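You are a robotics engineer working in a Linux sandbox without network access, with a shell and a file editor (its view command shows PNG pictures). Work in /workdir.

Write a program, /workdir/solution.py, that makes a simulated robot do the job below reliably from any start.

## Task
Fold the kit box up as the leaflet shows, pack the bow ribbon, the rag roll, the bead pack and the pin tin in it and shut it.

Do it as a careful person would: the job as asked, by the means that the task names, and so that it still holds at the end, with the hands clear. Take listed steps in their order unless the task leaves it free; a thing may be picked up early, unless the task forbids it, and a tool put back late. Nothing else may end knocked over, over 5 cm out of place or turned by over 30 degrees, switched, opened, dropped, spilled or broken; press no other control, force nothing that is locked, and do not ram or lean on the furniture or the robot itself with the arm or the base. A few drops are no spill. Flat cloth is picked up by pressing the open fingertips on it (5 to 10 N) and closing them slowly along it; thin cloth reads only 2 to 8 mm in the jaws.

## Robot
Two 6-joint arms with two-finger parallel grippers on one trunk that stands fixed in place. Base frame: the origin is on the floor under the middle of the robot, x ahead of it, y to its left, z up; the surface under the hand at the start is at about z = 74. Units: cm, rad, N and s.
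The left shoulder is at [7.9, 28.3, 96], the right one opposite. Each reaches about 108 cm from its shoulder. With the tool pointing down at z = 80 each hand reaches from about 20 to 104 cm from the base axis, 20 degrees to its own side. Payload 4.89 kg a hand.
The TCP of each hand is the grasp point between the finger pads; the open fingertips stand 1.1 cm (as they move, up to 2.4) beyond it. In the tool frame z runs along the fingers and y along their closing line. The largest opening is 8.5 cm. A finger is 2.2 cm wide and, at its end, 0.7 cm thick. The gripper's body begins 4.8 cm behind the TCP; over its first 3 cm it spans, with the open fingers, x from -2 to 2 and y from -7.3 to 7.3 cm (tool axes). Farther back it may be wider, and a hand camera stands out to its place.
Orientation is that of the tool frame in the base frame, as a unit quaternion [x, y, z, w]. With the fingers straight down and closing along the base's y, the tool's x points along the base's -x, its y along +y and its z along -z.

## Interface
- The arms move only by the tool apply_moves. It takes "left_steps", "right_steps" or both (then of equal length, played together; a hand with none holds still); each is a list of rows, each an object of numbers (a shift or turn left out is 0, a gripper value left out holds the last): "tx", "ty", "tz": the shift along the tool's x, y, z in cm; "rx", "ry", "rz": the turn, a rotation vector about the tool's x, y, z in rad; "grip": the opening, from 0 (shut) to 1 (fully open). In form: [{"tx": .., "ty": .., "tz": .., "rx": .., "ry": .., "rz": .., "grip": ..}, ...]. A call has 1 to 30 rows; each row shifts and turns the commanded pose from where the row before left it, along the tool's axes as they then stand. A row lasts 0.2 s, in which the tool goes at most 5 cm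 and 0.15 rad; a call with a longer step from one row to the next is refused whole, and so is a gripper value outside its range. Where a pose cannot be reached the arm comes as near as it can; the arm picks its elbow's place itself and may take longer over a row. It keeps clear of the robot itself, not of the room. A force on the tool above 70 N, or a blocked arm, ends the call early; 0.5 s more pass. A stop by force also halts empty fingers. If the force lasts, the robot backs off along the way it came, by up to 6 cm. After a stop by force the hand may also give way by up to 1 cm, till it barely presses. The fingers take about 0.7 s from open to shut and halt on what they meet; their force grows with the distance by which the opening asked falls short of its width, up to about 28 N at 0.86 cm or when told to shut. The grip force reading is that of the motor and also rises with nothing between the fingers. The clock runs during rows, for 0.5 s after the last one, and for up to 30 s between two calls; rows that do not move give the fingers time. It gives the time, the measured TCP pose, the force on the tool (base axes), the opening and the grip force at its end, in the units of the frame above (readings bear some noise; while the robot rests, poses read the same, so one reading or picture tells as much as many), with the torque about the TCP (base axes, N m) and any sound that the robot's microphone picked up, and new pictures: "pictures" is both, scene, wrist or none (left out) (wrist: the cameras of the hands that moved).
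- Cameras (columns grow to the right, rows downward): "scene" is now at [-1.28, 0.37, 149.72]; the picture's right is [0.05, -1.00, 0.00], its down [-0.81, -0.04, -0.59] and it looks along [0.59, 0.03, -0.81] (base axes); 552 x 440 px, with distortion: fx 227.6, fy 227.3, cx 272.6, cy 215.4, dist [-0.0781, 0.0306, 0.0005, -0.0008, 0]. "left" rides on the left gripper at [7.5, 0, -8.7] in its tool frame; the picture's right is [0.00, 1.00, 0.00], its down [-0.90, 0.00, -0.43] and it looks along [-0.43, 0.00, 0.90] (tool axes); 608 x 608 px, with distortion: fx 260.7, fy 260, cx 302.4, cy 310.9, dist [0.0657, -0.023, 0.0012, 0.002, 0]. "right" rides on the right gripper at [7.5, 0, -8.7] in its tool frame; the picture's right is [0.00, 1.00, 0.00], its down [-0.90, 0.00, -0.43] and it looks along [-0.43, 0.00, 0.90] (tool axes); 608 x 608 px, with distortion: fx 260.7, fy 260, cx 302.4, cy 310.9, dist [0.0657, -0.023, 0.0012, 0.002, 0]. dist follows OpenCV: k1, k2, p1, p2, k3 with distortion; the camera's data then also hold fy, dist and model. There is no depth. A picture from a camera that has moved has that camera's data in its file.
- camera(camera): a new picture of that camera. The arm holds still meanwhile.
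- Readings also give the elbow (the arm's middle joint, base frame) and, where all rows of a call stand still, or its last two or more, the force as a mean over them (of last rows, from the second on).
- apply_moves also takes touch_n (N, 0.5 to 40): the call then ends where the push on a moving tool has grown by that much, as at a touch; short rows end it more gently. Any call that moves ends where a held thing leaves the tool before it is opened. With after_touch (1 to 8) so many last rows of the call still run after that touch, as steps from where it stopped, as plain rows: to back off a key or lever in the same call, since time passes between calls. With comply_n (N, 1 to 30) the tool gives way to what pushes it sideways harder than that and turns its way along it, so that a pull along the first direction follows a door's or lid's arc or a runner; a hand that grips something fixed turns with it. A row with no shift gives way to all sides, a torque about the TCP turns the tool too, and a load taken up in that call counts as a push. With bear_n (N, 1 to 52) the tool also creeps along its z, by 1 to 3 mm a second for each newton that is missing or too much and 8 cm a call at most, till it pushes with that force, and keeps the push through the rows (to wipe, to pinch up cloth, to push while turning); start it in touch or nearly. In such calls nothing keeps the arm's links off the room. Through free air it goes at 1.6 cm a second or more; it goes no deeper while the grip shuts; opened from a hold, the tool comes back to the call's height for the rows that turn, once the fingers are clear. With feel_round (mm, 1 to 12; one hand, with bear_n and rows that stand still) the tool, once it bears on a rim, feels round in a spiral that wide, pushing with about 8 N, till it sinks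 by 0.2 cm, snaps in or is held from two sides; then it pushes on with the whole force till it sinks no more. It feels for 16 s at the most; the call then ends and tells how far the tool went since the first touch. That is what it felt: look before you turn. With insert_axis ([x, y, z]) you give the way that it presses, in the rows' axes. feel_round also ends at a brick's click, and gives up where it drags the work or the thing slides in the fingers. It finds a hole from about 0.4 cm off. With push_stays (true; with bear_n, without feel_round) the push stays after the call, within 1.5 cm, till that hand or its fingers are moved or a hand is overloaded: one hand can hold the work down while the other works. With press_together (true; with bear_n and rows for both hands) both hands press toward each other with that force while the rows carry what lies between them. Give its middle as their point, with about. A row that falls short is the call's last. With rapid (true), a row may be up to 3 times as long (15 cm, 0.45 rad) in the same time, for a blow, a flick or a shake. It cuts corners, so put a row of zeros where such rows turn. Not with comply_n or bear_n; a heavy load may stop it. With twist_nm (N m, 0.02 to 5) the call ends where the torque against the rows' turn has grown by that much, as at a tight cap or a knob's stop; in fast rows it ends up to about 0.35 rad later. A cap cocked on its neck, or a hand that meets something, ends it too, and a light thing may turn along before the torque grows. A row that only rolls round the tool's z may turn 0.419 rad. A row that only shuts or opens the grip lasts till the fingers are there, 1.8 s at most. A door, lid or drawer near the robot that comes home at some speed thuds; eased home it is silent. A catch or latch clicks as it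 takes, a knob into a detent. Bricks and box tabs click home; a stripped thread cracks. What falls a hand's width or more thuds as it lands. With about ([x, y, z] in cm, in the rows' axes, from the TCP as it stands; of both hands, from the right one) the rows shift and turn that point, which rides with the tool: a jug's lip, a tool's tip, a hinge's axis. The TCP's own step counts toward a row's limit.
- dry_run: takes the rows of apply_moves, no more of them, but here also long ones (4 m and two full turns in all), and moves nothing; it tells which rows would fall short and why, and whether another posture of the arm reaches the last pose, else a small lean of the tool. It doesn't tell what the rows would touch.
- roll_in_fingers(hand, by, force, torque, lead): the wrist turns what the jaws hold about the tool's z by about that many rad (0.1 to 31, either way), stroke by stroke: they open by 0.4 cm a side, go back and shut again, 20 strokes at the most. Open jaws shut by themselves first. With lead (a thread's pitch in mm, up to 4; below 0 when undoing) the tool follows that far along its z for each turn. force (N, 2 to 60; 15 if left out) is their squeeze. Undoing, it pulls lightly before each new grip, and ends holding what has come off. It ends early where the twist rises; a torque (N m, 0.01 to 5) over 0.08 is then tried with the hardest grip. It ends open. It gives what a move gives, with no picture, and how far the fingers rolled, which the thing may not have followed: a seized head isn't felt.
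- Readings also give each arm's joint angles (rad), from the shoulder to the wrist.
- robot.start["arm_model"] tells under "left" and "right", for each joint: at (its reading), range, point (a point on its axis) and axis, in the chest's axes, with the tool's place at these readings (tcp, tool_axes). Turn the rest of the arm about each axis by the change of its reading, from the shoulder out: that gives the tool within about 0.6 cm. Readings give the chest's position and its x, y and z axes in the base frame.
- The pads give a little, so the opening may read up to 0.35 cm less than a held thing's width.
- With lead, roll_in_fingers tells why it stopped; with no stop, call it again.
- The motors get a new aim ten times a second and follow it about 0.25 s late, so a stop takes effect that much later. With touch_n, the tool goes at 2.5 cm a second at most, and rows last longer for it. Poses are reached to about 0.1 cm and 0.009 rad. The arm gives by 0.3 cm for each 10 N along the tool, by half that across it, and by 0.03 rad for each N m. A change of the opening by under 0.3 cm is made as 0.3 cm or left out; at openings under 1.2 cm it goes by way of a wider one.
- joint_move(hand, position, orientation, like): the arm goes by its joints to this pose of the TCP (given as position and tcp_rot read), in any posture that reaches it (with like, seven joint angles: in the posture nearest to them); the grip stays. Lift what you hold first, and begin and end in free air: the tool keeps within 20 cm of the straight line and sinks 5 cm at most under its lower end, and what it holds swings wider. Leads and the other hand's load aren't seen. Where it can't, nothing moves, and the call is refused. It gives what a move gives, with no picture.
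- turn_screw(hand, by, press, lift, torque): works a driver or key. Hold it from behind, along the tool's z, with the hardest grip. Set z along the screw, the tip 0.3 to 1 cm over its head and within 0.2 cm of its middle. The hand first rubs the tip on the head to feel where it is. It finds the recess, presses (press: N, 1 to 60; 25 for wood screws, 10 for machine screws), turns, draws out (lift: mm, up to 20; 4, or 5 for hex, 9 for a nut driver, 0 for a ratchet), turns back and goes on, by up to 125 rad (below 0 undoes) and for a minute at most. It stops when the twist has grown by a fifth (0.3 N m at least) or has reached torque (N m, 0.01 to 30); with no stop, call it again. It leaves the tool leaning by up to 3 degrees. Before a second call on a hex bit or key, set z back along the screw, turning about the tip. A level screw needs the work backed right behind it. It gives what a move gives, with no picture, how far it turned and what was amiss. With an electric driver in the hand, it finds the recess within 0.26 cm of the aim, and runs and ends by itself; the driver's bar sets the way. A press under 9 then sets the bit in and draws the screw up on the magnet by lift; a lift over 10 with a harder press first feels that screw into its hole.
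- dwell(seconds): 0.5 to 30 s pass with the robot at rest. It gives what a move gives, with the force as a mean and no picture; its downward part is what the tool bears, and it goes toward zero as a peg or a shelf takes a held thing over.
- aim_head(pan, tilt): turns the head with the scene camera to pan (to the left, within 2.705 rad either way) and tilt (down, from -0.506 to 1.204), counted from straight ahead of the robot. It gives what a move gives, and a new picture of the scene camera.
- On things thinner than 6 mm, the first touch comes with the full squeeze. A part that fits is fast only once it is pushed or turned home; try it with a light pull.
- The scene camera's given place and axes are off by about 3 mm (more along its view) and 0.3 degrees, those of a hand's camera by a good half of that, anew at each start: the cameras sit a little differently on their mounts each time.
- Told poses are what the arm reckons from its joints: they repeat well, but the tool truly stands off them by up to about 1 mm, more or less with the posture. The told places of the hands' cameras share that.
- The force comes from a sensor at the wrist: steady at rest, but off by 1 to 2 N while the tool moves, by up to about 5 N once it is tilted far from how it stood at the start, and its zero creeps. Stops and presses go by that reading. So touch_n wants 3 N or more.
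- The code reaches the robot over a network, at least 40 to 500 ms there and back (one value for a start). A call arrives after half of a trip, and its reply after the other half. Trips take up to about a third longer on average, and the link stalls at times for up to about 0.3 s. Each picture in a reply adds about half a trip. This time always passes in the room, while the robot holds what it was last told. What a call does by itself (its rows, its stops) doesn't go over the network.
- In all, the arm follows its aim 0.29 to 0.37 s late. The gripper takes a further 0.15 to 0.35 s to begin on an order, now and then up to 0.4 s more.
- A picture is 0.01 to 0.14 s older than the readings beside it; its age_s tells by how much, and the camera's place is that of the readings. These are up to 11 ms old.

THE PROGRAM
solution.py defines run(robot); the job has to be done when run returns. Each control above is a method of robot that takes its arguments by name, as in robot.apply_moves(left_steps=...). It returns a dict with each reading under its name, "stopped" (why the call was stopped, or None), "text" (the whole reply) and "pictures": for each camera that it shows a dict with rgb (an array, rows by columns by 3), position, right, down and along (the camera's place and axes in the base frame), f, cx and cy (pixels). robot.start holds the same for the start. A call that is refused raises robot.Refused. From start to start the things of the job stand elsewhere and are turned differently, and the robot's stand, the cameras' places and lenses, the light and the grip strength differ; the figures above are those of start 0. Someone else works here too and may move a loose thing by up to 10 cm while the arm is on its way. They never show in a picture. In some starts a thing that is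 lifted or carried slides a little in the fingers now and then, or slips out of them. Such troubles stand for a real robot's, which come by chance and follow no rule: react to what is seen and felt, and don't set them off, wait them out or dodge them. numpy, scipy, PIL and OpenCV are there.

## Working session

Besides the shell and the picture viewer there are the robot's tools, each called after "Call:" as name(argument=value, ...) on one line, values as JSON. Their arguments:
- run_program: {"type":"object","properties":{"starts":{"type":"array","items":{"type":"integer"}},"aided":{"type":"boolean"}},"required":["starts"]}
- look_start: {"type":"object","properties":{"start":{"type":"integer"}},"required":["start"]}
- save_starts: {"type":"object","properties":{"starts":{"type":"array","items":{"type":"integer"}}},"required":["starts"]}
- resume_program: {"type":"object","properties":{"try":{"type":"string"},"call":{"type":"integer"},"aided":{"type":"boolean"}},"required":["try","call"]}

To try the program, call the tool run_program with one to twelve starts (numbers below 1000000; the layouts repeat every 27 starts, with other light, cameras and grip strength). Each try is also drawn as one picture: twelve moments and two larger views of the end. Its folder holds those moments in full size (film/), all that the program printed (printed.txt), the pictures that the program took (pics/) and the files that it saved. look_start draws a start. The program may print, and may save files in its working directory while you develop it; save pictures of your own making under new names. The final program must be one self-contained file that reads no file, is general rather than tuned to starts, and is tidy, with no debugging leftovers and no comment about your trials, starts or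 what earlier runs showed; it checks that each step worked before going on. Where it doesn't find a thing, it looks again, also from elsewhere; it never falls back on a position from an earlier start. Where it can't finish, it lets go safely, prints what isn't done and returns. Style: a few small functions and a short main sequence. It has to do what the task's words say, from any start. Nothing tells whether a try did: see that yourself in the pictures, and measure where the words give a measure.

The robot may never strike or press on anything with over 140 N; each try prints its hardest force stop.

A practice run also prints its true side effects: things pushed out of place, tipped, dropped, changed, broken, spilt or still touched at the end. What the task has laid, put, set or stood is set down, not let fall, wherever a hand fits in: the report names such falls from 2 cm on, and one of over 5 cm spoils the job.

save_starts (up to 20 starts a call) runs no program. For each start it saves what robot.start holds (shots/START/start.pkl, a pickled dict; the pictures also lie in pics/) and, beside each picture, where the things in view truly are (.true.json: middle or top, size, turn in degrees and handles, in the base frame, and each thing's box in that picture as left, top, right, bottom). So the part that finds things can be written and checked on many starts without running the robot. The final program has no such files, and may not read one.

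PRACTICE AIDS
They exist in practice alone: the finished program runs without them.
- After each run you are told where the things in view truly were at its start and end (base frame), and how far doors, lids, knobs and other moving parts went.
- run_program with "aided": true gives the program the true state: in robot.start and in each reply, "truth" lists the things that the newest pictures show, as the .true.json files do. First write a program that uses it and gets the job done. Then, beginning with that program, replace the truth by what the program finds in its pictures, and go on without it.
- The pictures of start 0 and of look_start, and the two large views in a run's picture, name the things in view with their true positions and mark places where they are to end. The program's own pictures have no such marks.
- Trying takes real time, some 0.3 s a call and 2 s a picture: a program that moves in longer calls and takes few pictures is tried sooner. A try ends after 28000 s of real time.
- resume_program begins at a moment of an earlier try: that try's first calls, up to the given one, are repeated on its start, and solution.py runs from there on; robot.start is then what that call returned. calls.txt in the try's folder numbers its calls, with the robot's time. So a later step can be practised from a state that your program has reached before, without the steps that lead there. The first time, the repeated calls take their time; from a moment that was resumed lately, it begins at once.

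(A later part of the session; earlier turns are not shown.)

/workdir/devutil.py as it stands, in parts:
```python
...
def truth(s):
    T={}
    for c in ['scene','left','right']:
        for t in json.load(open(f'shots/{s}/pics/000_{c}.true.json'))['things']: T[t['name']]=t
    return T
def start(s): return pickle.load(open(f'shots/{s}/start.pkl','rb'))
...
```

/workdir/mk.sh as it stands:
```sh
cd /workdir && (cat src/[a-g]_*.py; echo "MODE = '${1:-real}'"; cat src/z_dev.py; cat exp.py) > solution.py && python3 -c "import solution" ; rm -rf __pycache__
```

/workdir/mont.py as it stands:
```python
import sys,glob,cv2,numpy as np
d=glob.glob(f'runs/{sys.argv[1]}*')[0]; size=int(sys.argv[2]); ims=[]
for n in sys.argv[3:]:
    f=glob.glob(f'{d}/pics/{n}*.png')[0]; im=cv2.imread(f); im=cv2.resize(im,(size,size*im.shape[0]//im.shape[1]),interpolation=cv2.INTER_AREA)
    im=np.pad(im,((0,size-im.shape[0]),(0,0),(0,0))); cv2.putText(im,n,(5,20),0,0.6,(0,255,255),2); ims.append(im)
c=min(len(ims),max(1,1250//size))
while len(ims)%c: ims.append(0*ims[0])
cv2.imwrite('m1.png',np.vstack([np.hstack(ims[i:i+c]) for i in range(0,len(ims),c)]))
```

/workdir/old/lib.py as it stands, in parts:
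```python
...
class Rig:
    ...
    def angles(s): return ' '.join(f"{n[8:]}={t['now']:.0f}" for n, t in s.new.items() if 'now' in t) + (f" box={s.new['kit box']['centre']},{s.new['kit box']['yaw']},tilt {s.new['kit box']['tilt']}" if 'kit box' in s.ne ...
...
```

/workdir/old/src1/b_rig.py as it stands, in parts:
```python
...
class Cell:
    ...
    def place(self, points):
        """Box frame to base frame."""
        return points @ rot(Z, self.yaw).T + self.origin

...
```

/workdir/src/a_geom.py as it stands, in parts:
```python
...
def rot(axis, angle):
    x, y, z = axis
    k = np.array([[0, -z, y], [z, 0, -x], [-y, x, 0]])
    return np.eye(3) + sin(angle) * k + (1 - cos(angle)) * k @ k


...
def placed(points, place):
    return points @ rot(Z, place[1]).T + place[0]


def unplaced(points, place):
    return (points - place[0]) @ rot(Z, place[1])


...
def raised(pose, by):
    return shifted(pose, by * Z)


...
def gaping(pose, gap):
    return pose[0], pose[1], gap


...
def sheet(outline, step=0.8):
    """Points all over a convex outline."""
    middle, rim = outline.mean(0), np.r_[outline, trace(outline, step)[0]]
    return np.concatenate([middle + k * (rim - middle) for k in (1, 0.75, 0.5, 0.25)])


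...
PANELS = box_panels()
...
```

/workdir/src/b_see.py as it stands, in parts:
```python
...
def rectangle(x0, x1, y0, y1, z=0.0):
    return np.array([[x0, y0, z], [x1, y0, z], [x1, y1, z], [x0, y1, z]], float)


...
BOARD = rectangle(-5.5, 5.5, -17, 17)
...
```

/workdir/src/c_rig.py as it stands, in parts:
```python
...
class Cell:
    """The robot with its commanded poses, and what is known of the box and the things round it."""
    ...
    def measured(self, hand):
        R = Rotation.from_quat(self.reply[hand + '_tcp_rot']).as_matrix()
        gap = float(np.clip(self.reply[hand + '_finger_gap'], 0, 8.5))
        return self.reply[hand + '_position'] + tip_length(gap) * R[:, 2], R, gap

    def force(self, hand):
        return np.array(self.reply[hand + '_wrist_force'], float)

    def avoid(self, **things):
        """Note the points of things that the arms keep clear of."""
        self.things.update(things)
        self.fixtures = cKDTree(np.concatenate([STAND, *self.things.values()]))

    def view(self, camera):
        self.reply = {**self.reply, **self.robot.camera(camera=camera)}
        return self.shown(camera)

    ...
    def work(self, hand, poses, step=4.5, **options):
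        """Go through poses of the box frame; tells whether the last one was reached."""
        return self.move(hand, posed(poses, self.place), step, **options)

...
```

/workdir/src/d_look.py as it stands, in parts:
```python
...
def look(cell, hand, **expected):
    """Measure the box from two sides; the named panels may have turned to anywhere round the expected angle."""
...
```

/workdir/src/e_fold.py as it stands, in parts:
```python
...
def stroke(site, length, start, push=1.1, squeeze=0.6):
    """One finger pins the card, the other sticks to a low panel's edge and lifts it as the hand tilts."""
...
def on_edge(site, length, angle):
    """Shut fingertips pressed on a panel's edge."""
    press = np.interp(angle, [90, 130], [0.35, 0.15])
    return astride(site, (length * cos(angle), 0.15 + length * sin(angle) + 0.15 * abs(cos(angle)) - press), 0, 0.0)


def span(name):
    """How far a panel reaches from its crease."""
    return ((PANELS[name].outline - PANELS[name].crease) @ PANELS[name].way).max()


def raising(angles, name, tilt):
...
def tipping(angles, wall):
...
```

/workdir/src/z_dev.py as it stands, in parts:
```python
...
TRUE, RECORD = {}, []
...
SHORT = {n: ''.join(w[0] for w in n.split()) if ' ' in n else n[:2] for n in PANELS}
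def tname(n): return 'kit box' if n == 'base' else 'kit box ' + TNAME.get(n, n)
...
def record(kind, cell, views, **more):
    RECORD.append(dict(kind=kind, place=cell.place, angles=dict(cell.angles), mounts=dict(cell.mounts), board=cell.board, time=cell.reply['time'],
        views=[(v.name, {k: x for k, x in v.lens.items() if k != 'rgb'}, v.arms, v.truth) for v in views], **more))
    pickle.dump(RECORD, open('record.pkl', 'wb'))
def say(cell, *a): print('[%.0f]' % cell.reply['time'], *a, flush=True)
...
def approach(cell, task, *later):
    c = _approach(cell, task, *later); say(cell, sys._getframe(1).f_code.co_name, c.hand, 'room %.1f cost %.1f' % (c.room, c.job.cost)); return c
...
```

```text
truly, at the start (base frame, cm): kit box middle [33.5, -54.4, 74.1], turned -174.0 degrees; bow ribbon middle [27.2, -20.2, 76.1], turned -92.0 degrees; kit box inside top [33.5, -54.6, 74.3], turned -174.0 degrees; rag roll middle [35.7, -20.6, 76.2], turned -92.0 degrees; bead pack middle [43.9, -20.9, 76.1], turned -92.0 degrees; pin tin middle [52.2, -21.3, 76.0], turned -92.0 degrees; kit box front wall middle [32.4, -42.7, 74.1], turned to -0.0 degrees (shut 90.0, open 0.0); kit box wall top middle [32.1, -39.7, 74.1], turned to -0.0 degrees (shut 90.0, open 0.0); kit box inner wall middle [31.8, -36.8, 74.1], turned to -0.0 degrees (shut 90.0, open 0.0); kit box left side middle [46.3, -53.2, 74.1], turned to 0.0 degrees (shut 90.0, open 0.0); kit box left front ear middle [45.1, -41.5, 74.1], turned to -0.0 degrees (shut 90.0, open 0.0); kit box right side middle [20.8, -55.7, 74.1], turned to 0.0 degrees (shut 90.0, open 0.0); kit box right front ear middle [19.6, -44.0, 74.1], turned to -0.0 degrees (shut 90.0, open 0.0); kit box back wall middle [34.7, -66.2,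 74.1], turned to -0.0 degrees (shut 90.0, open 0.0); kit box left back ear middle [47.4, -64.9, 74.1], turned to 0.0 degrees (shut 90.0, open 0.0); kit box right back ear middle [21.9, -67.4, 74.1], turned to 0.0 degrees (shut 90.0, open 0.0)
truly, at the end (base frame, cm): kit box middle [37.4, -50.7, 74.1], turned 180.0 degrees; bow ribbon middle [27.2, -20.2, 76.1], turned -92.0 degrees; kit box inside top [37.4, -50.9, 74.3], turned 180.0 degrees; rag roll middle [35.7, -20.6, 76.2], turned -92.0 degrees; bead pack middle [43.9, -20.9, 76.1], turned -92.0 degrees; pin tin middle [52.2, -21.3, 76.0], turned -92.0 degrees; kit box left back ear middle [48.2, -62.5, 76.8], turned to -11.0 degrees (shut 90.0, open 0.0); kit box left side middle [47.8, -50.8, 76.8], turned to 85.8 degrees (shut 90.0, open 0.0); kit box back wall middle [37.3, -62.6, 74.2], turned to 0.0 degrees (shut 90.0, open 0.0); kit box left front ear middle [44.9, -42.0, 77.0], turned to 91.5 degrees (shut 90.0, open 0.0); kit box left lid wing middle [49.1, -74.3, 74.2], turned to 0.5 degrees (shut 90.0, open 0.0); kit box right back ear middle [26.5, -62.4, 76.8], turned to -11.2 degrees (shut 90.0, open 0.0); kit box lid middle [37.3, -73.9, 74.2], turned to -0.0 degrees (shut 90.0, open 0.0); kit box right side middle [27.1, -50.7, 76.8], turned to 86.9 degrees (shut 90.0, open 0.0); kit box front wall middle [37.5, -38.9, 74.2], turned to 0.3 degrees (shut 90.0, open 0.0); box leaflet middle [74.1, -44.0, 87.3], turned -76.0 degrees
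truly, parts that move: kit box front wall turns from 90 (shut) to 0 (open) degrees: -0 at the start, -3 to 0.4 on the way, 0.3 at the end; kit box wall top turns from 90 (shut) to 0 (open) degrees: -0 at the start, -0.5 to 0.9 on the way, -0.2 at the end; kit box inner wall turns from 90 (shut) to 0 (open) degrees: -0 at the start, -0 to 1.5 on the way, 0.2 at the end; kit box left side turns from 90 (shut) to 0 (open) degrees: 0 at the start, 0 to 146.1 on the way, 85.8 at the end; kit box left front ear turns from 90 (shut) to 0 (open) degrees: -0 at the start, -23.8 to 157.4 on the way, 91.5 at the end; kit box right side turns from 90 (shut) to 0 (open) degrees: 0 at the start, 0 to 146.3 on the way, 86.9 at the end; kit box right front ear turns from 90 (shut) to 0 (open) degrees: -0 at the start, -24.2 to 0.3 on the way, -11 at the end; kit box back wall turns from 90 (shut) to 0 (open) degrees: -0 at the start, -0.2 to 0.7 on the way, 0 at the end
Stopped because there is no room for the hands. Not done: turn the right front ear in, turn the left back ear in, turn the right back ear in, raise the front wall, lock the front wall, raise the left wing, raise the right wing, bend the flap, raise the back wall, pack the goods, raise the lid, shut the lid

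start 38: the program ran to its end; ended at 1603 s after 507 calls; force stops 0; side effects: none; picture: runs/081_start38/film.png
truly, at the start (base frame, cm): kit box middle [37.0, -53.4, 74.1], turned -172.0 degrees; bow ribbon middle [27.3, -18.9, 76.1], turned -101.0 degrees; kit box inside top [37.0, -53.6, 74.3], turned -172.0 degrees; rag roll middle [35.7, -20.5, 76.2], turned -101.0 degrees; bead pack middle [43.7, -22.0, 76.1], turned -101.0 degrees; pin tin middle [51.9, -23.6, 76.0], turned -101.0 degrees; kit box left side middle [49.7, -51.6, 74.1], turned to 0.0 degrees (shut 90.0, open 0.0); kit box left back ear middle [51.4, -63.2, 74.1], turned to 0.0 degrees (shut 90.0, open 0.0); kit box back wall middle [38.7, -65.1, 74.1], turned to -0.0 degrees (shut 90.0, open 0.0); kit box left front ear middle [48.0, -40.0, 74.1], turned to -0.0 degrees (shut 90.0, open 0.0); goods board middle [39.6, -21.3, 74.4], turned -101.0 degrees; kit box front wall middle [35.3, -41.7, 74.1], turned to -0.0 degrees (shut 90.0, open 0.0); kit box left lid wing middle [52.1, -75.0, 74.1], turned to 0.0 degrees (shut 90.0, open 0.0); kit box lid middle [40.4, -76.3, 74.1], turned to 0.0 degrees (shut 90.0, open 0.0); box leaflet middle [76.8, -57.2, 87.3], turned -94.0 degrees; kit box wall top middle [34.9, -38.8, 74.1], turned to -0.0 degrees (shut 90.0, open 0.0)
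truly, at the end (base frame, cm): kit box lid middle [44.3, -49.9, 79.7], turned to 90.8 degrees (shut 90.0, open 0.0); kit box back wall middle [43.5, -58.5, 76.8], turned to 87.8 degrees (shut 90.0, open 0.0); kit box left lid wing middle [53.9, -50.4, 77.6], turned to 92.7 degrees (shut 90.0, open 0.0); kit box left side middle [54.5, -50.2, 76.8], turned to 89.2 degrees (shut 90.0, open 0.0); kit box right lid wing middle [34.8, -48.7, 77.6], turned to 93.9 degrees (shut 90.0, open 0.0); kit box wall top middle [45.2, -40.4, 79.5], turned to 90.1 degrees (shut 90.0, open 0.0); kit box right side middle [34.2, -48.3, 76.8], turned to 89.2 degrees (shut 90.0, open 0.0); kit box lid flap middle [45.1, -41.3, 77.7], turned to 88.8 degrees (shut 90.0, open 0.0); kit box inner wall middle [45.1, -40.8, 76.8], turned to 89.1 degrees (shut 90.0, open 0.0); kit box front wall middle [45.2, -40.1, 76.8], turned to 89.5 degrees (shut 90.0, open 0.0); box leaflet middle [76.8, -57.2, 87.3], turned -94.0 degrees
truly, parts that move: kit box left side turns from 90 (shut) to 0 (open) degrees: 0 at the start, 0 to 144.7 on the way, 89.2 at the end; kit box left back ear turns from 90 (shut) to 0 (open) degrees: 0 at the start, -20 to 157.3 on the way, 91.9 at the end; kit box back wall turns from 90 (shut) to 0 (open) degrees: -0 at the start, -1.6 to 90.5 on the way, 87.8 at the end; kit box left front ear turns from 90 (shut) to 0 (open) degrees: -0 at the start, -19.7 to 156.8 on the way, 89.6 at the end; kit box front wall turns from 90 (shut) to 0 (open) degrees: -0 at the start, -3.9 to 91 on the way, 89.5 at the end; kit box left lid wing turns from 90 (shut) to 0 (open) degrees: 0 at the start, 0 to 167.9 on the way, 92.7 at the end; kit box lid turns from 90 (shut) to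 0 (open) degrees: 0 at the start, -1.1 to 90.8 on the way, 90.8 at the end; kit box wall top turns from 90 (shut) to 0 (open) degrees: -0 at the start, -0.3 to 92.2 on the way, 90.1 at the end

start 43: the program ran to its end; ended at 183 s after 66 calls; force stops 0; side effects: none; picture: runs/081_start43/film.png
truly, at the start (base frame, cm): kit box middle [33.7, -49.9, 74.1], turned 176.0 degrees; bow ribbon middle [26.2, -22.7, 76.1], turned -94.0 degrees; kit box inside top [33.6, -50.0, 74.3], turned 176.0 degrees; rag roll middle [34.6, -23.2, 76.2], turned -94.0 degrees; bead pack middle [42.8, -23.8, 76.1], turned -94.0 degrees; pin tin middle [51.1, -24.3, 76.0], turned -94.0 degrees; kit box left side middle [46.5, -50.7, 74.1], turned to 0.0 degrees (shut 90.0, open 0.0); kit box left back ear middle [45.7, -62.4, 74.1], turned to 0.0 degrees (shut 90.0, open 0.0); kit box left front ear middle [47.2, -38.9, 74.1], turned to -0.0 degrees (shut 90.0, open 0.0); box leaflet middle [74.5, -46.6, 87.3], turned -91.0 degrees; kit box back wall middle [32.9, -61.7, 74.1], turned to -0.0 degrees (shut 90.0, open 0.0); kit box left lid wing middle [44.0, -74.0, 74.1], turned to 0.0 degrees (shut 90.0, open 0.0); kit box front wall middle [34.4, -38.1, 74.1], turned to -0.0 degrees (shut 90.0, open 0.0); kit box wall top middle [34.6, -35.1, 74.1], turned to -0.0 degrees (shut 90.0, open 0.0); kit box lid middle [32.2, -73.0, 74.1], turned to 0.0 degrees (shut 90.0, open 0.0); kit box inner wall middle [34.7, -32.1, 74.1], turned to -0.0 degrees (shut 90.0, open 0.0)
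truly, at the end (base frame, cm): kit box middle [32.2, -53.3, 74.1], turned -179.0 degrees; bow ribbon middle [26.2, -22.7, 76.1], turned -94.0 degrees; kit box inside top [32.2, -53.5, 74.3], turned -179.0 degrees; rag roll middle [34.6, -23.2, 76.2], turned -94.0 degrees; bead pack middle [42.8, -23.8, 76.1], turned -94.0 degrees; pin tin middle [51.1, -24.3, 76.0], turned -94.0 degrees; kit box left back ear middle [45.3, -64.7, 74.2], turned to 0.1 degrees (shut 90.0, open 0.0); kit box left side middle [45.1, -53.0, 74.2], turned to 0.4 degrees (shut 90.0, open 0.0); kit box back wall middle [32.5, -65.1, 74.2], turned to 0.0 degrees (shut 90.0, open 0.0); kit box left lid wing middle [44.6, -76.5, 74.2], turned to 0.3 degrees (shut 90.0, open 0.0); kit box left front ear middle [44.8, -41.2, 74.2], turned to 0.0 degrees (shut 90.0, open 0.0); kit box lid middle [32.8, -76.4, 74.2], turned to -0.0 degrees (shut 90.0, open 0.0); box leaflet middle [74.5, -46.6, 87.3], turned -91.0 degrees; kit box front wall middle [32.0, -41.5, 74.2], turned to 0.2 degrees (shut 90.0, open 0.0); kit box wall top middle [31.9, -38.5, 74.2], turned to -0.0 degrees (shut 90.0, open 0.0); kit box right back ear middle [19.7, -65.3, 74.2], turned to 0.3 degrees (shut 90.0, open 0.0)
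truly, parts that move: kit box left side turns from 90 (shut) to 0 (open) degrees: 0 at the start, 0 to 0.4 on the way, 0.4 at the end; kit box left back ear turns from 90 (shut) to 0 (open) degrees: 0 at the start, 0 to 0.1 on the way, 0.1 at the end; kit box left front ear turns from 90 (shut) to 0 (open) degrees: -0 at the start, -0 to -0 on the way, 0 at the end; kit box back wall turns from 90 (shut) to 0 (open) degrees: -0 at the start, -0 to -0 on the way, 0 at the end; kit box left lid wing turns from 90 (shut) to 0 (open) degrees: 0 at the start, 0 to 0.3 on the way, 0.3 at the end; kit box front wall turns from 90 (shut) to 0 (open) degrees: -0 at the start, -0 to 0.2 on the way, 0.2 at the end; kit box wall top turns from 90 (shut) to 0 (open) degrees: -0 at the start, -0 to -0 on the way, -0 at the end; kit box lid turns from 90 (shut) to 0 (open) degrees: 0 at the start, 0 to 0 on the way, -0 at the end
Stopped because there is no room for the hands. Not done: raise the left side, raise the right side, turn the left front ear in, turn the right front ear in, turn the left back ear in, turn the right back ear in, raise the front wall, lock the front wall, raise the left wing, raise the right wing, bend the flap, raise the back wall, pack the goods, raise the lid, shut the lid

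start 45: the program ran to its end; ended at 1337 s after 434 calls; force stops 0; side effects: none; picture: runs/081_start45/film.png
truly, at the start (base frame, cm): kit box middle [39.3, -65.2, 74.1], turned 172.0 degrees; bow ribbon middle [54.9, -22.9, 76.1], turned 114.0 degrees; kit box inside top [39.3, -65.3, 74.3], turned 172.0 degrees; rag roll middle [47.1, -26.4, 76.2], turned 114.0 degrees; bead pack middle [39.6, -29.7, 76.1], turned 114.0 degrees; pin tin middle [32.1, -33.1, 76.0], turned 114.0 degrees; kit box front wall middle [41.0, -53.5, 74.1], turned to -0.0 degrees (shut 90.0, open 0.0); kit box wall top middle [41.5, -50.5, 74.1], turned to -0.0 degrees (shut 90.0, open 0.0); kit box left front ear middle [53.7, -55.4, 74.1], turned to -0.0 degrees (shut 90.0, open 0.0); kit box inner wall middle [41.9, -47.6, 74.1], turned to -0.0 degrees (shut 90.0, open 0.0); kit box left side middle [52.0, -67.0, 74.1], turned to 0.0 degrees (shut 90.0, open 0.0); kit box right front ear middle [28.4, -51.7, 74.1], turned to -0.0 degrees (shut 90.0, open 0.0); box leaflet middle [70.4, -69.1, 87.3], turned -104.0 degrees; kit box right side middle [26.6, -63.3, 74.1], turned to 0.0 degrees (shut 90.0, open 0.0); kit box back wall middle [37.6, -76.9, 74.1], turned to -0.0 degrees (shut 90.0, open 0.0); kit box left back ear middle [50.3, -78.7, 74.1], turned to 0.0 degrees (shut 90.0, open 0.0)
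truly, at the end (base frame, cm): kit box middle [44.6, -64.1, 74.1], turned 165.0 degrees; bow ribbon middle [40.2, -66.0, 75.5], turned 120.0 degrees; kit box inside top [44.5, -64.2, 74.3], turned 165.0 degrees; rag roll middle [47.2, -67.8, 75.6], turned 165.0 degrees; bead pack middle [41.8, -59.8, 75.5], turned 75.0 degrees; pin tin middle [32.1, -33.1, 76.0], turned 114.0 degrees; kit box wall top middle [46.9, -55.5, 79.5], turned to 90.5 degrees (shut 90.0, open 0.0); kit box inner wall middle [46.8, -55.9, 76.8], turned to 88.7 degrees (shut 90.0, open 0.0); kit box front wall middle [47.0, -55.2, 76.8], turned to 89.5 degrees (shut 90.0, open 0.0); kit box left side middle [54.4, -66.7, 76.8], turned to 89.2 degrees (shut 90.0, open 0.0); kit box right side middle [34.7, -61.4, 76.8], turned to 89.2 degrees (shut 90.0, open 0.0); kit box left back ear middle [49.3, -74.4, 76.8], turned to 92.0 degrees (shut 90.0, open 0.0); kit box right back ear middle [35.3, -70.7, 76.8], turned to 91.1 degrees (shut 90.0, open 0.0); kit box left lid wing middle [48.6, -85.9, 83.7], turned to 92.4 degrees (shut 90.0, open 0.0); kit box back wall middle [41.6, -75.1, 75.6], turned to 33.9 degrees (shut 90.0, open 0.0); kit box right lid wing middle [30.1, -80.9, 83.7], turned to 93.1 degrees (shut 90.0, open 0.0)
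truly, parts that move: kit box front wall turns from 90 (shut) to 0 (open) degrees: -0 at the start, -3.2 to 90.6 on the way, 89.5 at the end; kit box wall top turns from 90 (shut) to 0 (open) degrees: -0 at the start, -0.5 to 93.7 on the way, 90.5 at the end; kit box left front ear turns from 90 (shut) to 0 (open) degrees: -0 at the start, -24.4 to 156.9 on the way, 89.6 at the end; kit box inner wall turns from 90 (shut) to 0 (open) degrees: -0 at the start, -0 to 109.1 on the way, 88.7 at the end; kit box left side turns from 90 (shut) to 0 (open) degrees: 0 at the start, 0 to 146.4 on the way, 89.2 at the end; kit box right front ear turns from 90 (shut) to 0 (open) degrees: -0 at the start, -27.8 to 157.4 on the way, 89.6 at the end; kit box right side turns from 90 (shut) to 0 (open) degrees: 0 at the start, 0 to 147.5 on the way, 89.2 at the end; kit box back wall turns from 90 (shut) to 0 (open) degrees: -0 at the start, -1.6 to 90.5 on the way, 33.9 at the end
Stopped because there is no room for the hands. Not done: pack the goods, raise the lid, shut the lid

start 46: the program ran to its end; ended at 1195 s after 421 calls; force stops 0; side effects: none; picture: runs/081_start46/film.png
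truly, at the start (base frame, cm): kit box middle [82.1, -25.6, 74.1], turned -148.0 degrees; bow ribbon middle [71.1, 25.4, 76.1], turned 168.0 degrees; kit box inside top [82.2, -25.8, 74.3], turned -148.0 degrees; rag roll middle [69.3, 17.1, 76.2], turned 168.0 degrees; bead pack middle [67.6, 9.1, 76.1], turned 168.0 degrees; pin tin middle [65.8, 1.0, 76.0], turned 168.0 degrees; kit box right front ear middle [65.0, -22.5, 74.1], turned to -0.0 degrees (shut 90.0, open 0.0); kit box right side middle [71.2, -32.5, 74.1], turned to -0.0 degrees (shut 90.0, open 0.0); kit box wall top middle [74.2, -13.1, 74.1], turned to -0.0 degrees (shut 90.0, open 0.0); kit box inner wall middle [72.6, -10.6, 74.1], turned to -0.0 degrees (shut 90.0, open 0.0); kit box front wall middle [75.8, -15.6, 74.1], turned to -0.0 degrees (shut 90.0, open 0.0); goods board middle [68.4, 13.2, 74.4], turned 168.0 degrees; kit box right back ear middle [77.5, -42.4, 74.1], turned to 0.0 degrees (shut 90.0, open 0.0); kit box left front ear middle [86.7, -8.9, 74.1], turned to -0.0 degrees (shut 90.0, open 0.0); kit box back wall middle [88.4, -35.6, 74.1], turned to -0.0 degrees (shut 90.0, open 0.0); kit box left side middle [92.9, -18.8, 74.1], turned to 0.0 degrees (shut 90.0, open 0.0)
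truly, at the end (base frame, cm): kit box middle [85.5, -23.9, 74.1], turned -137.0 degrees; bow ribbon middle [71.1, 25.4, 76.1], turned 168.0 degrees; kit box inside top [85.6, -24.0, 74.3], turned -137.0 degrees; rag roll middle [69.3, 17.1, 76.2], turned 168.0 degrees; bead pack middle [67.6, 9.1, 76.1], turned 168.0 degrees; pin tin middle [65.8, 1.0, 76.0], turned 168.0 degrees
truly, parts that move: kit box right front ear turns from 90 (shut) to 0 (open) degrees: -0 at the start, -22.2 to 0.3 on the way, -9.8 at the end; kit box right side turns from 90 (shut) to 0 (open) degrees: -0 at the start, -0 to 145.6 on the way, 86.7 at the end; kit box wall top turns from 90 (shut) to 0 (open) degrees: -0 at the start, -0 to -0 on the way, -0 at the end; kit box inner wall turns from 90 (shut) to 0 (open) degrees: -0 at the start, -0 to -0 on the way, 0 at the end; kit box front wall turns from 90 (shut) to 0 (open) degrees: -0 at the start, -0 to 0.3 on the way, 0.1 at the end; kit box right back ear turns from 90 (shut) to 0 (open) degrees: 0 at the start, -22.5 to 0.4 on the way, -10 at the end; kit box left front ear turns from 90 (shut) to 0 (open) degrees: -0 at the start, -27 to 0.1 on the way, -12.6 at the end; kit box back wall turns from 90 (shut) to 0 (open) degrees: -0 at the start, -0 to 0.1 on the way, 0 at the end
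Stopped because there is no room for the hands. Not done: turn the left front ear in, turn the right front ear in, turn the left back ear in, turn the right back ear in, raise the front wall, lock the front wall, raise the left wing, raise the right wing, bend the flap, raise the back wall, pack the goods, raise the lid, shut the lid
```

```bash
cd /workdir; for s in 33 43 36; do echo == $s; cut -c1-190 runs/081_start$s/log.txt | tail -22; done
```

```text
== 33
[66]         moved 0.2 0.5 -1.8 
[66] slide [-2.  0.] -18
[94]         moved -1.2 -1.1 17.7 
[94]    short by [-1.7 -0. ] -18
[94] slide [-2.  0.] -18
[120]         moved -1.2 -1.0 17.4 
[120]    short by [-1.6 -0. ] -17
[120] slide [-2.  4.] -12
[146]         moved -0.4 0.2 9.7 
[146]    short by [-0.2  0.4] -10
[146] slide [0. 0.] -12
[171]         moved 0.3 -0.3 11.4 
[171]    short by [ 0.1 -0.5] -11
== 43
[71]         moved -0.6 -1.1 -0.5 
[71] slide [ 0. -2.] 12
[99]         moved 0.3 -1.3 -10.8 
[99]    short by [ 0.5 -1.3] 11
[99] slide [ 0. -2.] 12
[124]         moved 0.2 -1.2 -10.6 
[124]    short by [ 0.4 -1.1] 11
[124] slide [ 0. -2.] 6
[149]         moved 0.2 -1.1 -4.9 
[149]    short by [ 0.3 -1.1] 5
[149] slide [ 0. -2.] 6
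[174]         moved 0.1 -1.1 -4.9 
[174]    short by [ 0.3 -1.1] 5
== 36
[220] fold_up right room 1.9 cost 1.9
[240]        rs=9 moved -0.1 0.0 0.0 
[245] fold_up right room 1.9 cost 1.9
[265]        rs=16 moved -0.2 0.1 -0.2 
[269] fold_up right room 1.9 cost 1.9
[288]        rs=19 moved -0.3 0.1 -0.2 
[293] fold_up right room 1.9 cost 1.9
[353]        rs=87 rfe=-11 rbe=-11 moved 0.0 -0.0 -0.2 
[368] fold_ear right room 0.5 cost 1.0
[424]        lfe=92 moved -0.0 -0.0 0.2 
[424] slide [2. 4.] -24
[460]         moved 1.8 1.4 20.6 
[460]    short by [2.2 0.7] -21
[460] slide [2. 0.] -24
[491]         moved 1.8 0.7 23.8 
[491]    short by [ 2.  -0.1] -24
[491] slide [2. 0.] -24
[521]         moved 1.9 0.7 23.8 
[521]    short by [ 2.  -0.1] -24
[521] slide [2. 0.] -24
[551]         moved 1.9 0.7 23.8 
[551]    short by [ 2.  -0.1] -24
```

```bash
cd /workdir && for s in 46; do echo == $s; cut -c1-190 runs/081_start$s/log.txt | grep -v 'fold_up [lr]' | tail -62; done
```

```text
== 46
[440]    short by [0. 0.] 6
[440] slide [0. 0.] 6
[470]         moved 0.1 0.1 -5.8 
[470]    short by [-0.   0.1] 6
[470] slide [0. 0.] 6
[499]         moved 0.1 0.0 -5.8 
[499]    short by [0.  0.1] 6
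[499] slide [0. 0.] 6
[529]         moved 0.1 0.0 -5.8 
[529]    short by [0.  0.1] 6
[556]        rs=13 moved -0.5 0.0 -0.2 
[556] slide [0. 0.] 6
[582]         moved 0.0 0.1 -5.8 
[582]    short by [-0.   0.1] 6
[582] slide [0. 0.] 6
[612]         moved 0.1 0.0 -5.9 
[612]    short by [0.  0.1] 6
[612] slide [0. 0.] 6
[641]         moved 0.0 0.0 -5.9 
[641]    short by [-0.   0.1] 6
[641] slide [0. 0.] 6
[671]         moved 0.1 0.1 -5.8 
[671]    short by [0.  0.1] 6
[698]        rs=17 moved -0.4 -0.0 -0.1 
[698] slide [0. 0.] 6
[720]         moved 0.1 0.1 -5.7 
[720]    short by [0.  0.1] 6
[720] slide [0. 0.] 6
[741]         moved 0.1 0.0 -6.0 
[741]    short by [0.  0.1] 6
[741] slide [0. 0.] 6
[762]         moved 0.0 0.0 -5.8 
[762]    short by [0.  0.1] 6
[762] slide [0. 0.] 6
[784]         moved 0.1 0.0 -5.7 
[784]    short by [0.  0.1] 6
[804]        rs=20 moved -0.4 0.0 -0.1 
[804] slide [0. 0.] 6
[826]         moved 0.1 0.0 -5.9 
[826]    short by [0.  0.1] 6
[826] slide [0. 0.] 6
[847]         moved 0.0 0.0 -5.9 
[847]    short by [-0.  0.] 6
[847] slide [0. 0.] 6
[868]         moved 0.1 0.1 -5.8 
[868]    short by [0.  0.1] 6
[868] slide [0. 0.] 6
[890]         moved 0.1 0.0 -5.7 
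[890]    short by [0.  0.1] 6
[956]        rs=87 rfe=-10 rbe=-10 moved -0.1 0.1 0.1 
[956] slide [2. 0.] 18
[1012]         moved 1.0 -0.5 -16.6 
[1012]    short by [1.  0.5] 17
[1012] slide [0. 2.] 18
[1070]         moved 1.4 1.0 -17.7 
[1070]    short by [-0.2  1.7] 18
[1070] slide [0. 2.] 18
[1125]         moved 1.4 1.0 -17.6 
[1125]    short by [-0.2  1.8] 18
[1125] slide [0. 2.] 18
[1183]         moved 1.4 1.0 -17.6 
[1183]    short by [-0.2  1.7] 18
```

```bash
cd /workdir && for s in 30; do echo == $s; cut -c1-190 runs/081_start$s/log.txt | awk -F'[][]' '$2>=860' | tail -42; done;  echo == 34; cut -c1-220 runs/081_start34/log.txt | grep -v 'fold_up [lr]\|short by' | awk -F'[][]' '$2>=1400' | tail -32
```

```text
== 30
[881]        lw=79 moved 0.0 0.2 0.1 
[886] fold_up right room 1.5 cost 0.8
[906]        lw=79 moved 0.0 -0.0 -0.2 
[911] fold_up right room 1.6 cost 0.8
[945]        lw=79 moved 0.2 -0.2 -0.9 
[951] fold_up right room 2.0 cost 0.8
[985]        lw=79 moved 0.1 -0.1 -0.6 
[990] fold_up right room 1.7 cost 0.8
[1024]        lw=79 moved 0.1 -0.1 -0.8 
[1030] fold_up right room 0.4 cost 0.0
[1064]        lw=79 moved 0.3 -0.2 -1.4 
[1064] slide [0. 0.] 6
[1088]         moved 0.0 0.0 -0.2 
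[1088]    short by [0. 0.] 0
[1093] fold_up right room 2.1 cost 0.8
[1128]        lw=79 moved 0.2 -0.2 -1.1 
[1133] fold_up right room 2.5 cost 0.8
[1167]        lw=79 moved 0.1 -0.1 -0.5 
[1172] fold_up right room 2.2 cost 0.8
[1207]        lw=79 moved 0.2 -0.1 -0.8 
[1213] fold_up right room 0.9 cost 0.0
[1247]        lw=79 moved 0.2 -0.2 -1.0 
[1253] fold_up right room 0.9 cost 0.0
[1288]        lw=78 moved 0.3 -0.2 -1.4 
== 34
[1419]        rw=94 moved -0.5 -0.2 2.6 
[1446]        fl=0 moved -0.1 1.2 -0.0 
[1467]        fl=0 moved -0.0 1.3 -0.2 
[1487]        fl=0 moved -0.1 1.3 -0.1 
[1507]        fl=0 moved -0.0 1.2 0.0 
[1527]        fl=0 moved -0.0 1.2 -0.1 
[1548]        fl=0 moved 0.0 1.3 -0.1 
[1569]        fl=12 moved -0.0 -0.4 -0.0 
[1589]        fl=21 moved -0.0 -0.1 -0.1 
[1610]        fl=27 moved -0.0 -0.3 -0.0 
[1636]        fl=71 moved -0.1 -0.0 -0.1 
[1647] tip_over right room 2.5 cost 0.0
[1696]        ba=1 moved -0.3 -0.0 0.4 
[1699] tip_over right room 2.2 cost 0.0
[1748]        ba=2 moved -0.3 -0.0 0.3 
[1751] tip_over right room 2.0 cost 0.0
[1799]        ba=4 moved -0.1 -0.0 -0.5 
[1803] tip_over right room 2.1 cost 0.0
[1851]        ba=6 moved 0.2 -0.1 -0.5 
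```

```bash
cd /workdir && cut -c1-220 runs/081_start34/log.txt | grep '!\|slide\|MOVED' | head -30; cut -c1-190 runs/081_start30/log.txt | awk -F'[][]' '$2>=740 && $2<=885'; sed -i 's/f.runs\/{sys.argv\[1\]}\*.)/f"runs\/{sys.argv[1]}*")/' mont.py; ls runs/081_start34/pics | grep png | tail -22 | tr '\n' ' '; ls runs/081_start30/pics | grep png | tail -12 | tr '\n' ' '
```

```text
[267] slide [4. 0.] 0
[486] slide [2. 4.] -18
[588] slide [4. 2.] -18
[613] slide [2. 0.] -12
[637] slide [ 0. -2.] -12
[661] slide [0. 0.] -6
[901] slide [2. 0.] -6
[909]    ! right slide 712 stopped in row 10 (right hand): the force on the tool passed its limit at 70 N (the readings are from after the stop); the commanded pose is now the measured one [-0.7 -1.5  5.3]
[1106]    ! right roll_in 972 heard: click, click [-0.   0.1 -0.5]
[1115] slide [-2.  0.] -6
[766]    ! right roll_in 972 heard: click, click [-0.5 -0.1 -0.1]
[776]        fr=90 to=88 in=91 ls=89 lfe=90 rs=89 rfe=90 moved -0.0 -0.2 -0.2 
[783] fold_up right room 0.7 cost 0.8
[801]        lw=12 moved 0.1 -0.1 -0.1 
[807] fold_up right room 0.8 cost 0.8
[825]        lw=18 moved 0.2 -0.0 -0.5 
[831] fold_up right room 1.2 cost 0.8
[849]        lw=25 moved 0.3 -0.1 -0.7 
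[854] fold_up right room 1.6 cost 0.8
[881]        lw=79 moved 0.0 0.2 0.1 
584_right.png 586_right.png 591_right.png 593_right.png 595_right.png 600_right.png 602_right.png 604_right.png 611_right.png 613_right.png 616_right.png 624_right.png 626_right.png 628_right.png 635_right.png 638_right.png 640_right.png 647_right.png 649_right.png 651_right.png 659_right.png 661_right.png 382_right.png 388_right.png 390_right.png 392_right.png 399_right.png 401_right.png 403_right.png 409_right.png 411_right.png 413_right.png 420_right.png 422_right.png 
```

View /workdir/runs/081_start34/film.png

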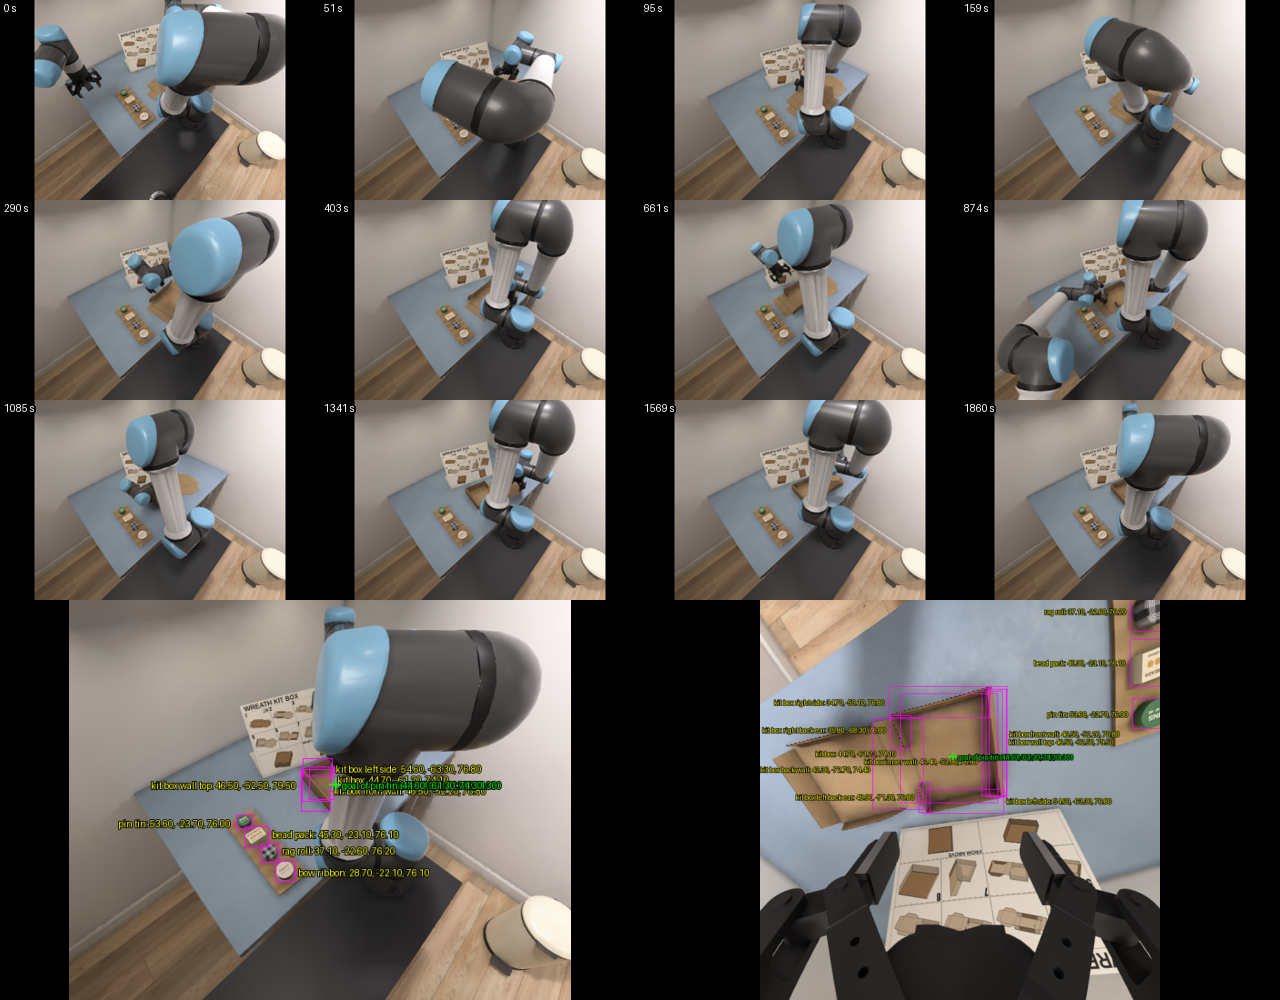

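```bash
cd /workdir && python3 mont.py 081_start34 415 584 586 616 624 626 628 && cp m1.png m2.png && python3 mont.py 081_start30 415 392 399 401 && python3 -c "
import cv2,numpy as np
cv2.imwrite('m1.png',np.vstack([cv2.imread('m2.png'),cv2.imread('m1.png')]))"; grep -c . runs/081_start34/calls.txt
```

```text
603
```

View /workdir/m1.png

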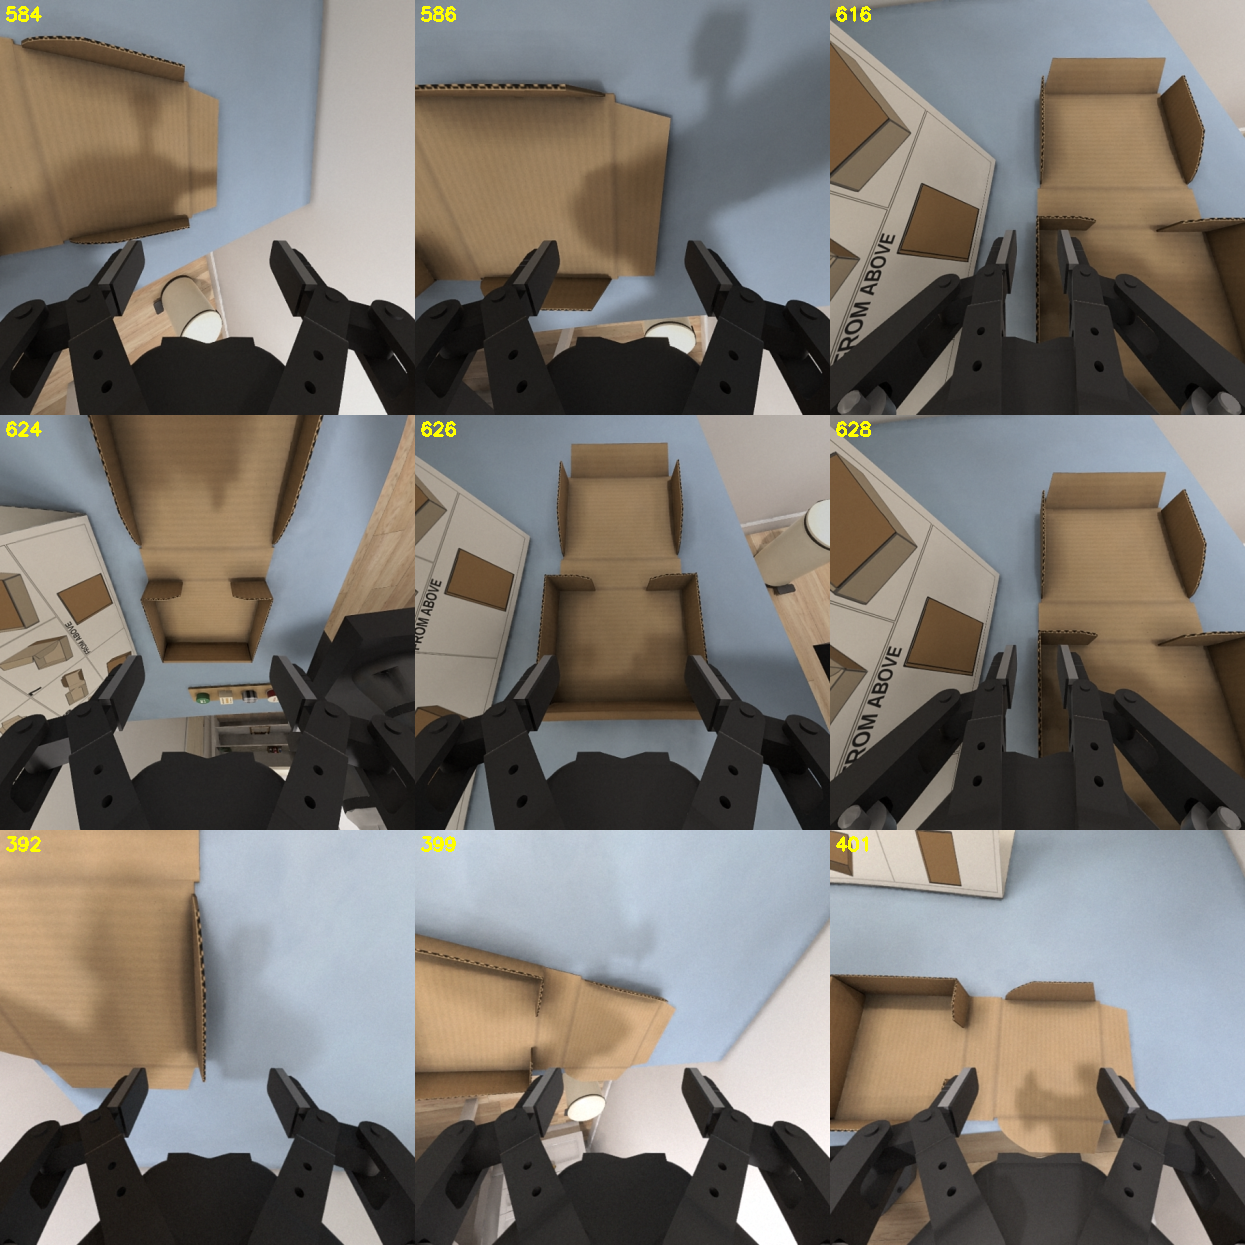

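```bash
cd /workdir && awk '$2>=880 && $2<=888' runs/081_start30/calls.txt; awk '$2>=1418 && $2<=1432' runs/081_start34/calls.txt; awk -F'[][]' '$2>=1115 && $2<=1640' runs/081_start34/log.txt | tr -s ' ' | tr '\n' ';' | cut -c1-2500; echo; grep -h 'fr=\|ba=' runs/081_start*/log.txt | tr -s ' ' | cut -d' ' -f2-3 | tr '\n' ';'
cat >> src/z_dev.py <<'E'
def restore(robot, run):
    cell = Cell(robot); past = [r for r in pickle.load(open(f'/workdir/runs/{run}/record.pkl', 'rb')) if r['time'] <= robot.start['time'] + 0.5]
    last = [r for r in past if r['kind'] == 'measure'][-1]
    cell.place, cell.angles, cell.board, cell.mounts = last['true'][0] or last['place'], {**last['angles'], **last['true'][1]}, last['board'], last['mounts']
    for r in past:
        for v in r['views']: TRUE.update(v[3])
    leaf = TRUE.get('box leaflet')
    cell.avoid(board=placed(sheet(BOARD + 0.9 * Z), cell.board), goods=placed(sheet(rectangle(-3, 3, -15.5, 15.5, 3.4)), cell.board))
    if 'leaflet' in last: cell.avoid(leaflet=last['leaflet']); cell.table = last['table']
    return cell
def traced(cell, hand, poses, every=2, step=4.5, tag='', pics=()):
    for i in range(0, len(poses), every):
        cell.work(hand, poses[i:i + every], step)
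        got = unplaced(cell.measured(hand)[0], cell.place) - poses[i:i + every][-1][0]
        say(cell, tag, i, cell.force(hand) @ rot(Z, cell.place[1]), 'tq', 100 * np.array(cell.reply[hand + '_wrist_torque']) @ rot(Z, cell.place[1]), 'gap %.2f ff %.0f' % (cell.reply[hand + '_finger_gap'], cell.reply[hand + '_finger_force']), 'off mm', 10 * got)
        if i in pics:
            v = cell.view(hand); say(cell, '    ', {SHORT[n]: round(v.truth[tname(n)]['now']) for n in PANELS if n != 'base' and tname(n) in v.truth})
E
sed -i 's/board=cell.board, time=/board=cell.board, leaflet=cell.things.get("leaflet"), table=cell.table, time=/' src/z_dev.py
cat > exp.py <<'E'
def run(robot):
    if robot.start['time'] < 1000:
        cell = restore(robot, '081_start30'); name = 'left wing'; length = span(name)
        for deeper in (0, 0.25):
            choice = approach(cell, raising(cell.angles, name, 146)); hand, site, start = choice.hand, choice.job.data, cell.angles[name]
            poses = [raised(on_edge(site, length, angle), -deeper) for angle in np.r_[start, np.linspace(start, 168, 20)]]
            cell.work(hand, [raised(poses[0], 3)] * 4 + [raised(poses[0], 0.8)], step=2)
            traced(cell, hand, poses[:10], 1, tag='top', pics=(3, 6, 9))
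            cell.work(hand, [raised(poses[9], 6)]); look(cell, hand, **{name: 80})
    else:
        cell = restore(robot, '081_start34'); name = 'flap'; length = span(name)
        choice = approach(cell, raising(cell.angles, name, 132)); hand, site = choice.hand, choice.job.data
        first, *poses = stroke(site, length, 0)
        cell.work(hand, [raised(first, 3)]); traced(cell, hand, [raised(first, z) for z in (1.2, 0.5, 0.2, -0.1, -0.4, -0.7, -0.9, -1.1)], 2, 2, 'down')
        traced(cell, hand, poses, 1, tag='stroke', pics=(0, 2, 8, 16))
        cell.work(hand, [gaping(raised(poses[-1], 1.1), 8.5)] * 3 + [raised(first, 7)]); look(cell, hand, flap=10)
        _, _, hand, (_, (above, *_), path), _ = approach(cell, tipping(cell.angles, 'back'))
        cell.work(hand, [gaping(path[0], 3)] + path[:1] * 5, step=2)
        traced(cell, hand, path, 2, tag='tip', pics=(0, 6, 12, 18, 24))
        cell.work(hand, path[::-1] + [gaping(path[0], 3)] * 4 + [above]); look(cell, hand, back=30)
E
sh mk.sh truth
```

```text
261 880.9 s apply_moves
262 881.2 s camera
263 886.5 s apply_moves
264 886.8 s camera
459 1419.0 s apply_moves
460 1419.1 s camera
461 1426.4 s apply_moves
462 1429.0 s apply_moves
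463 1429.1 s camera
[1115] fr=90 to=90 in=89 ls=89 lfe=90 rs=89 rfe=90 moved -0.2 0.0 0.1 ;[1115] slide [-2. 0.] -6;[1139] moved -0.0 0.1 0.1 ;[1139] short by [-0. 0.1] -0;[1144] fold_up right room 2.3 cost 0.0;[1161] lw=3 moved -0.6 0.1 0.5 ;[1164] fold_up right room 1.6 cost 0.0;[1184] lw=9 moved -0.7 0.0 0.8 ;[1187] fold_up right room 0.6 cost 0.0;[1205] lw=18 moved 0.5 -0.1 -0.9 ;[1209] fold_up right room 1.4 cost 0.0;[1226] lw=25 moved 0.1 -0.0 -0.2 ;[1230] fold_up right room 1.6 cost 0.0;[1254] lw=79 moved -0.0 -0.0 0.1 ;[1258] fold_up right room 1.5 cost 0.0;[1277] lw=93 moved 0.4 -0.2 -2.3 ;[1286] fold_up right room 2.5 cost 0.0;[1306] rw=8 moved 0.1 0.0 -0.2 ;[1314] fold_up right room 2.5 cost 0.0;[1334] rw=17 moved -0.7 -0.2 1.5 ;[1341] fold_up right room 2.5 cost 0.0;[1360] rw=24 moved -0.1 0.0 0.3 ;[1367] fold_up right room 2.4 cost 0.0;[1393] rw=79 moved -0.1 -0.0 -0.0 ;[1399] fold_up right room 2.4 cost 0.0;[1419] rw=94 moved -0.5 -0.2 2.6 ;[1429] fold_up right room 2.5 cost 0.0;[1446] fl=0 moved -0.1 1.2 -0.0 ;[1449] fold_up right room 2.5 cost 0.0;[1467] fl=0 moved -0.0 1.3 -0.2 ;[1470] fold_up right room 2.5 cost 0.0;[1487] fl=0 moved -0.1 1.3 -0.1 ;[1490] fold_up right room 2.5 cost 0.0;[1507] fl=0 moved -0.0 1.2 0.0 ;[1510] fold_up right room 2.5 cost 0.0;[1527] fl=0 moved -0.0 1.2 -0.1 ;[1530] fold_up right room 2.5 cost 0.0;[1548] fl=0 moved 0.0 1.3 -0.1 ;[1552] fold_up right room 2.5 cost 0.0;[1569] fl=12 moved -0.0 -0.4 -0.0 ;[1572] fold_up right room 2.5 cost 0.0;[1589] fl=21 moved -0.0 -0.1 -0.1 ;[1592] fold_up right room 2.5 cost 0.0;[1610] fl=27 moved -0.0 -0.3 -0.0 ;[1613] fold_up right room 2.5 cost 0.0;[1636] fl=71 moved -0.1 -0.0 -0.1 ;

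fr=49 rs=84;fr=90 to=90;ba=35 moved;ba=42 li=19;ba=88 li=93;fr=49 moved;fr=90 to=88;ba=35 moved;ba=42 li=18;ba=88 li=90;fr=48 moved;fr=90 to=88;fr=49 moved;fr=90 to=91;ba=35 moved;ba=41 li=19;fr=43 moved;fr=90 to=91;ba=32 moved;ba=41 li=17;fr=15 rs=80;fr=48 moved;fr=90 to=90;ba=1 moved;ba=2 moved;ba=4 moved;ba=6 moved;fr=50 moved;fr=90 to=90;ba=34 moved;ba=41 li=19;fr=49 moved;fr=90 to=91;ba=34 moved;
```

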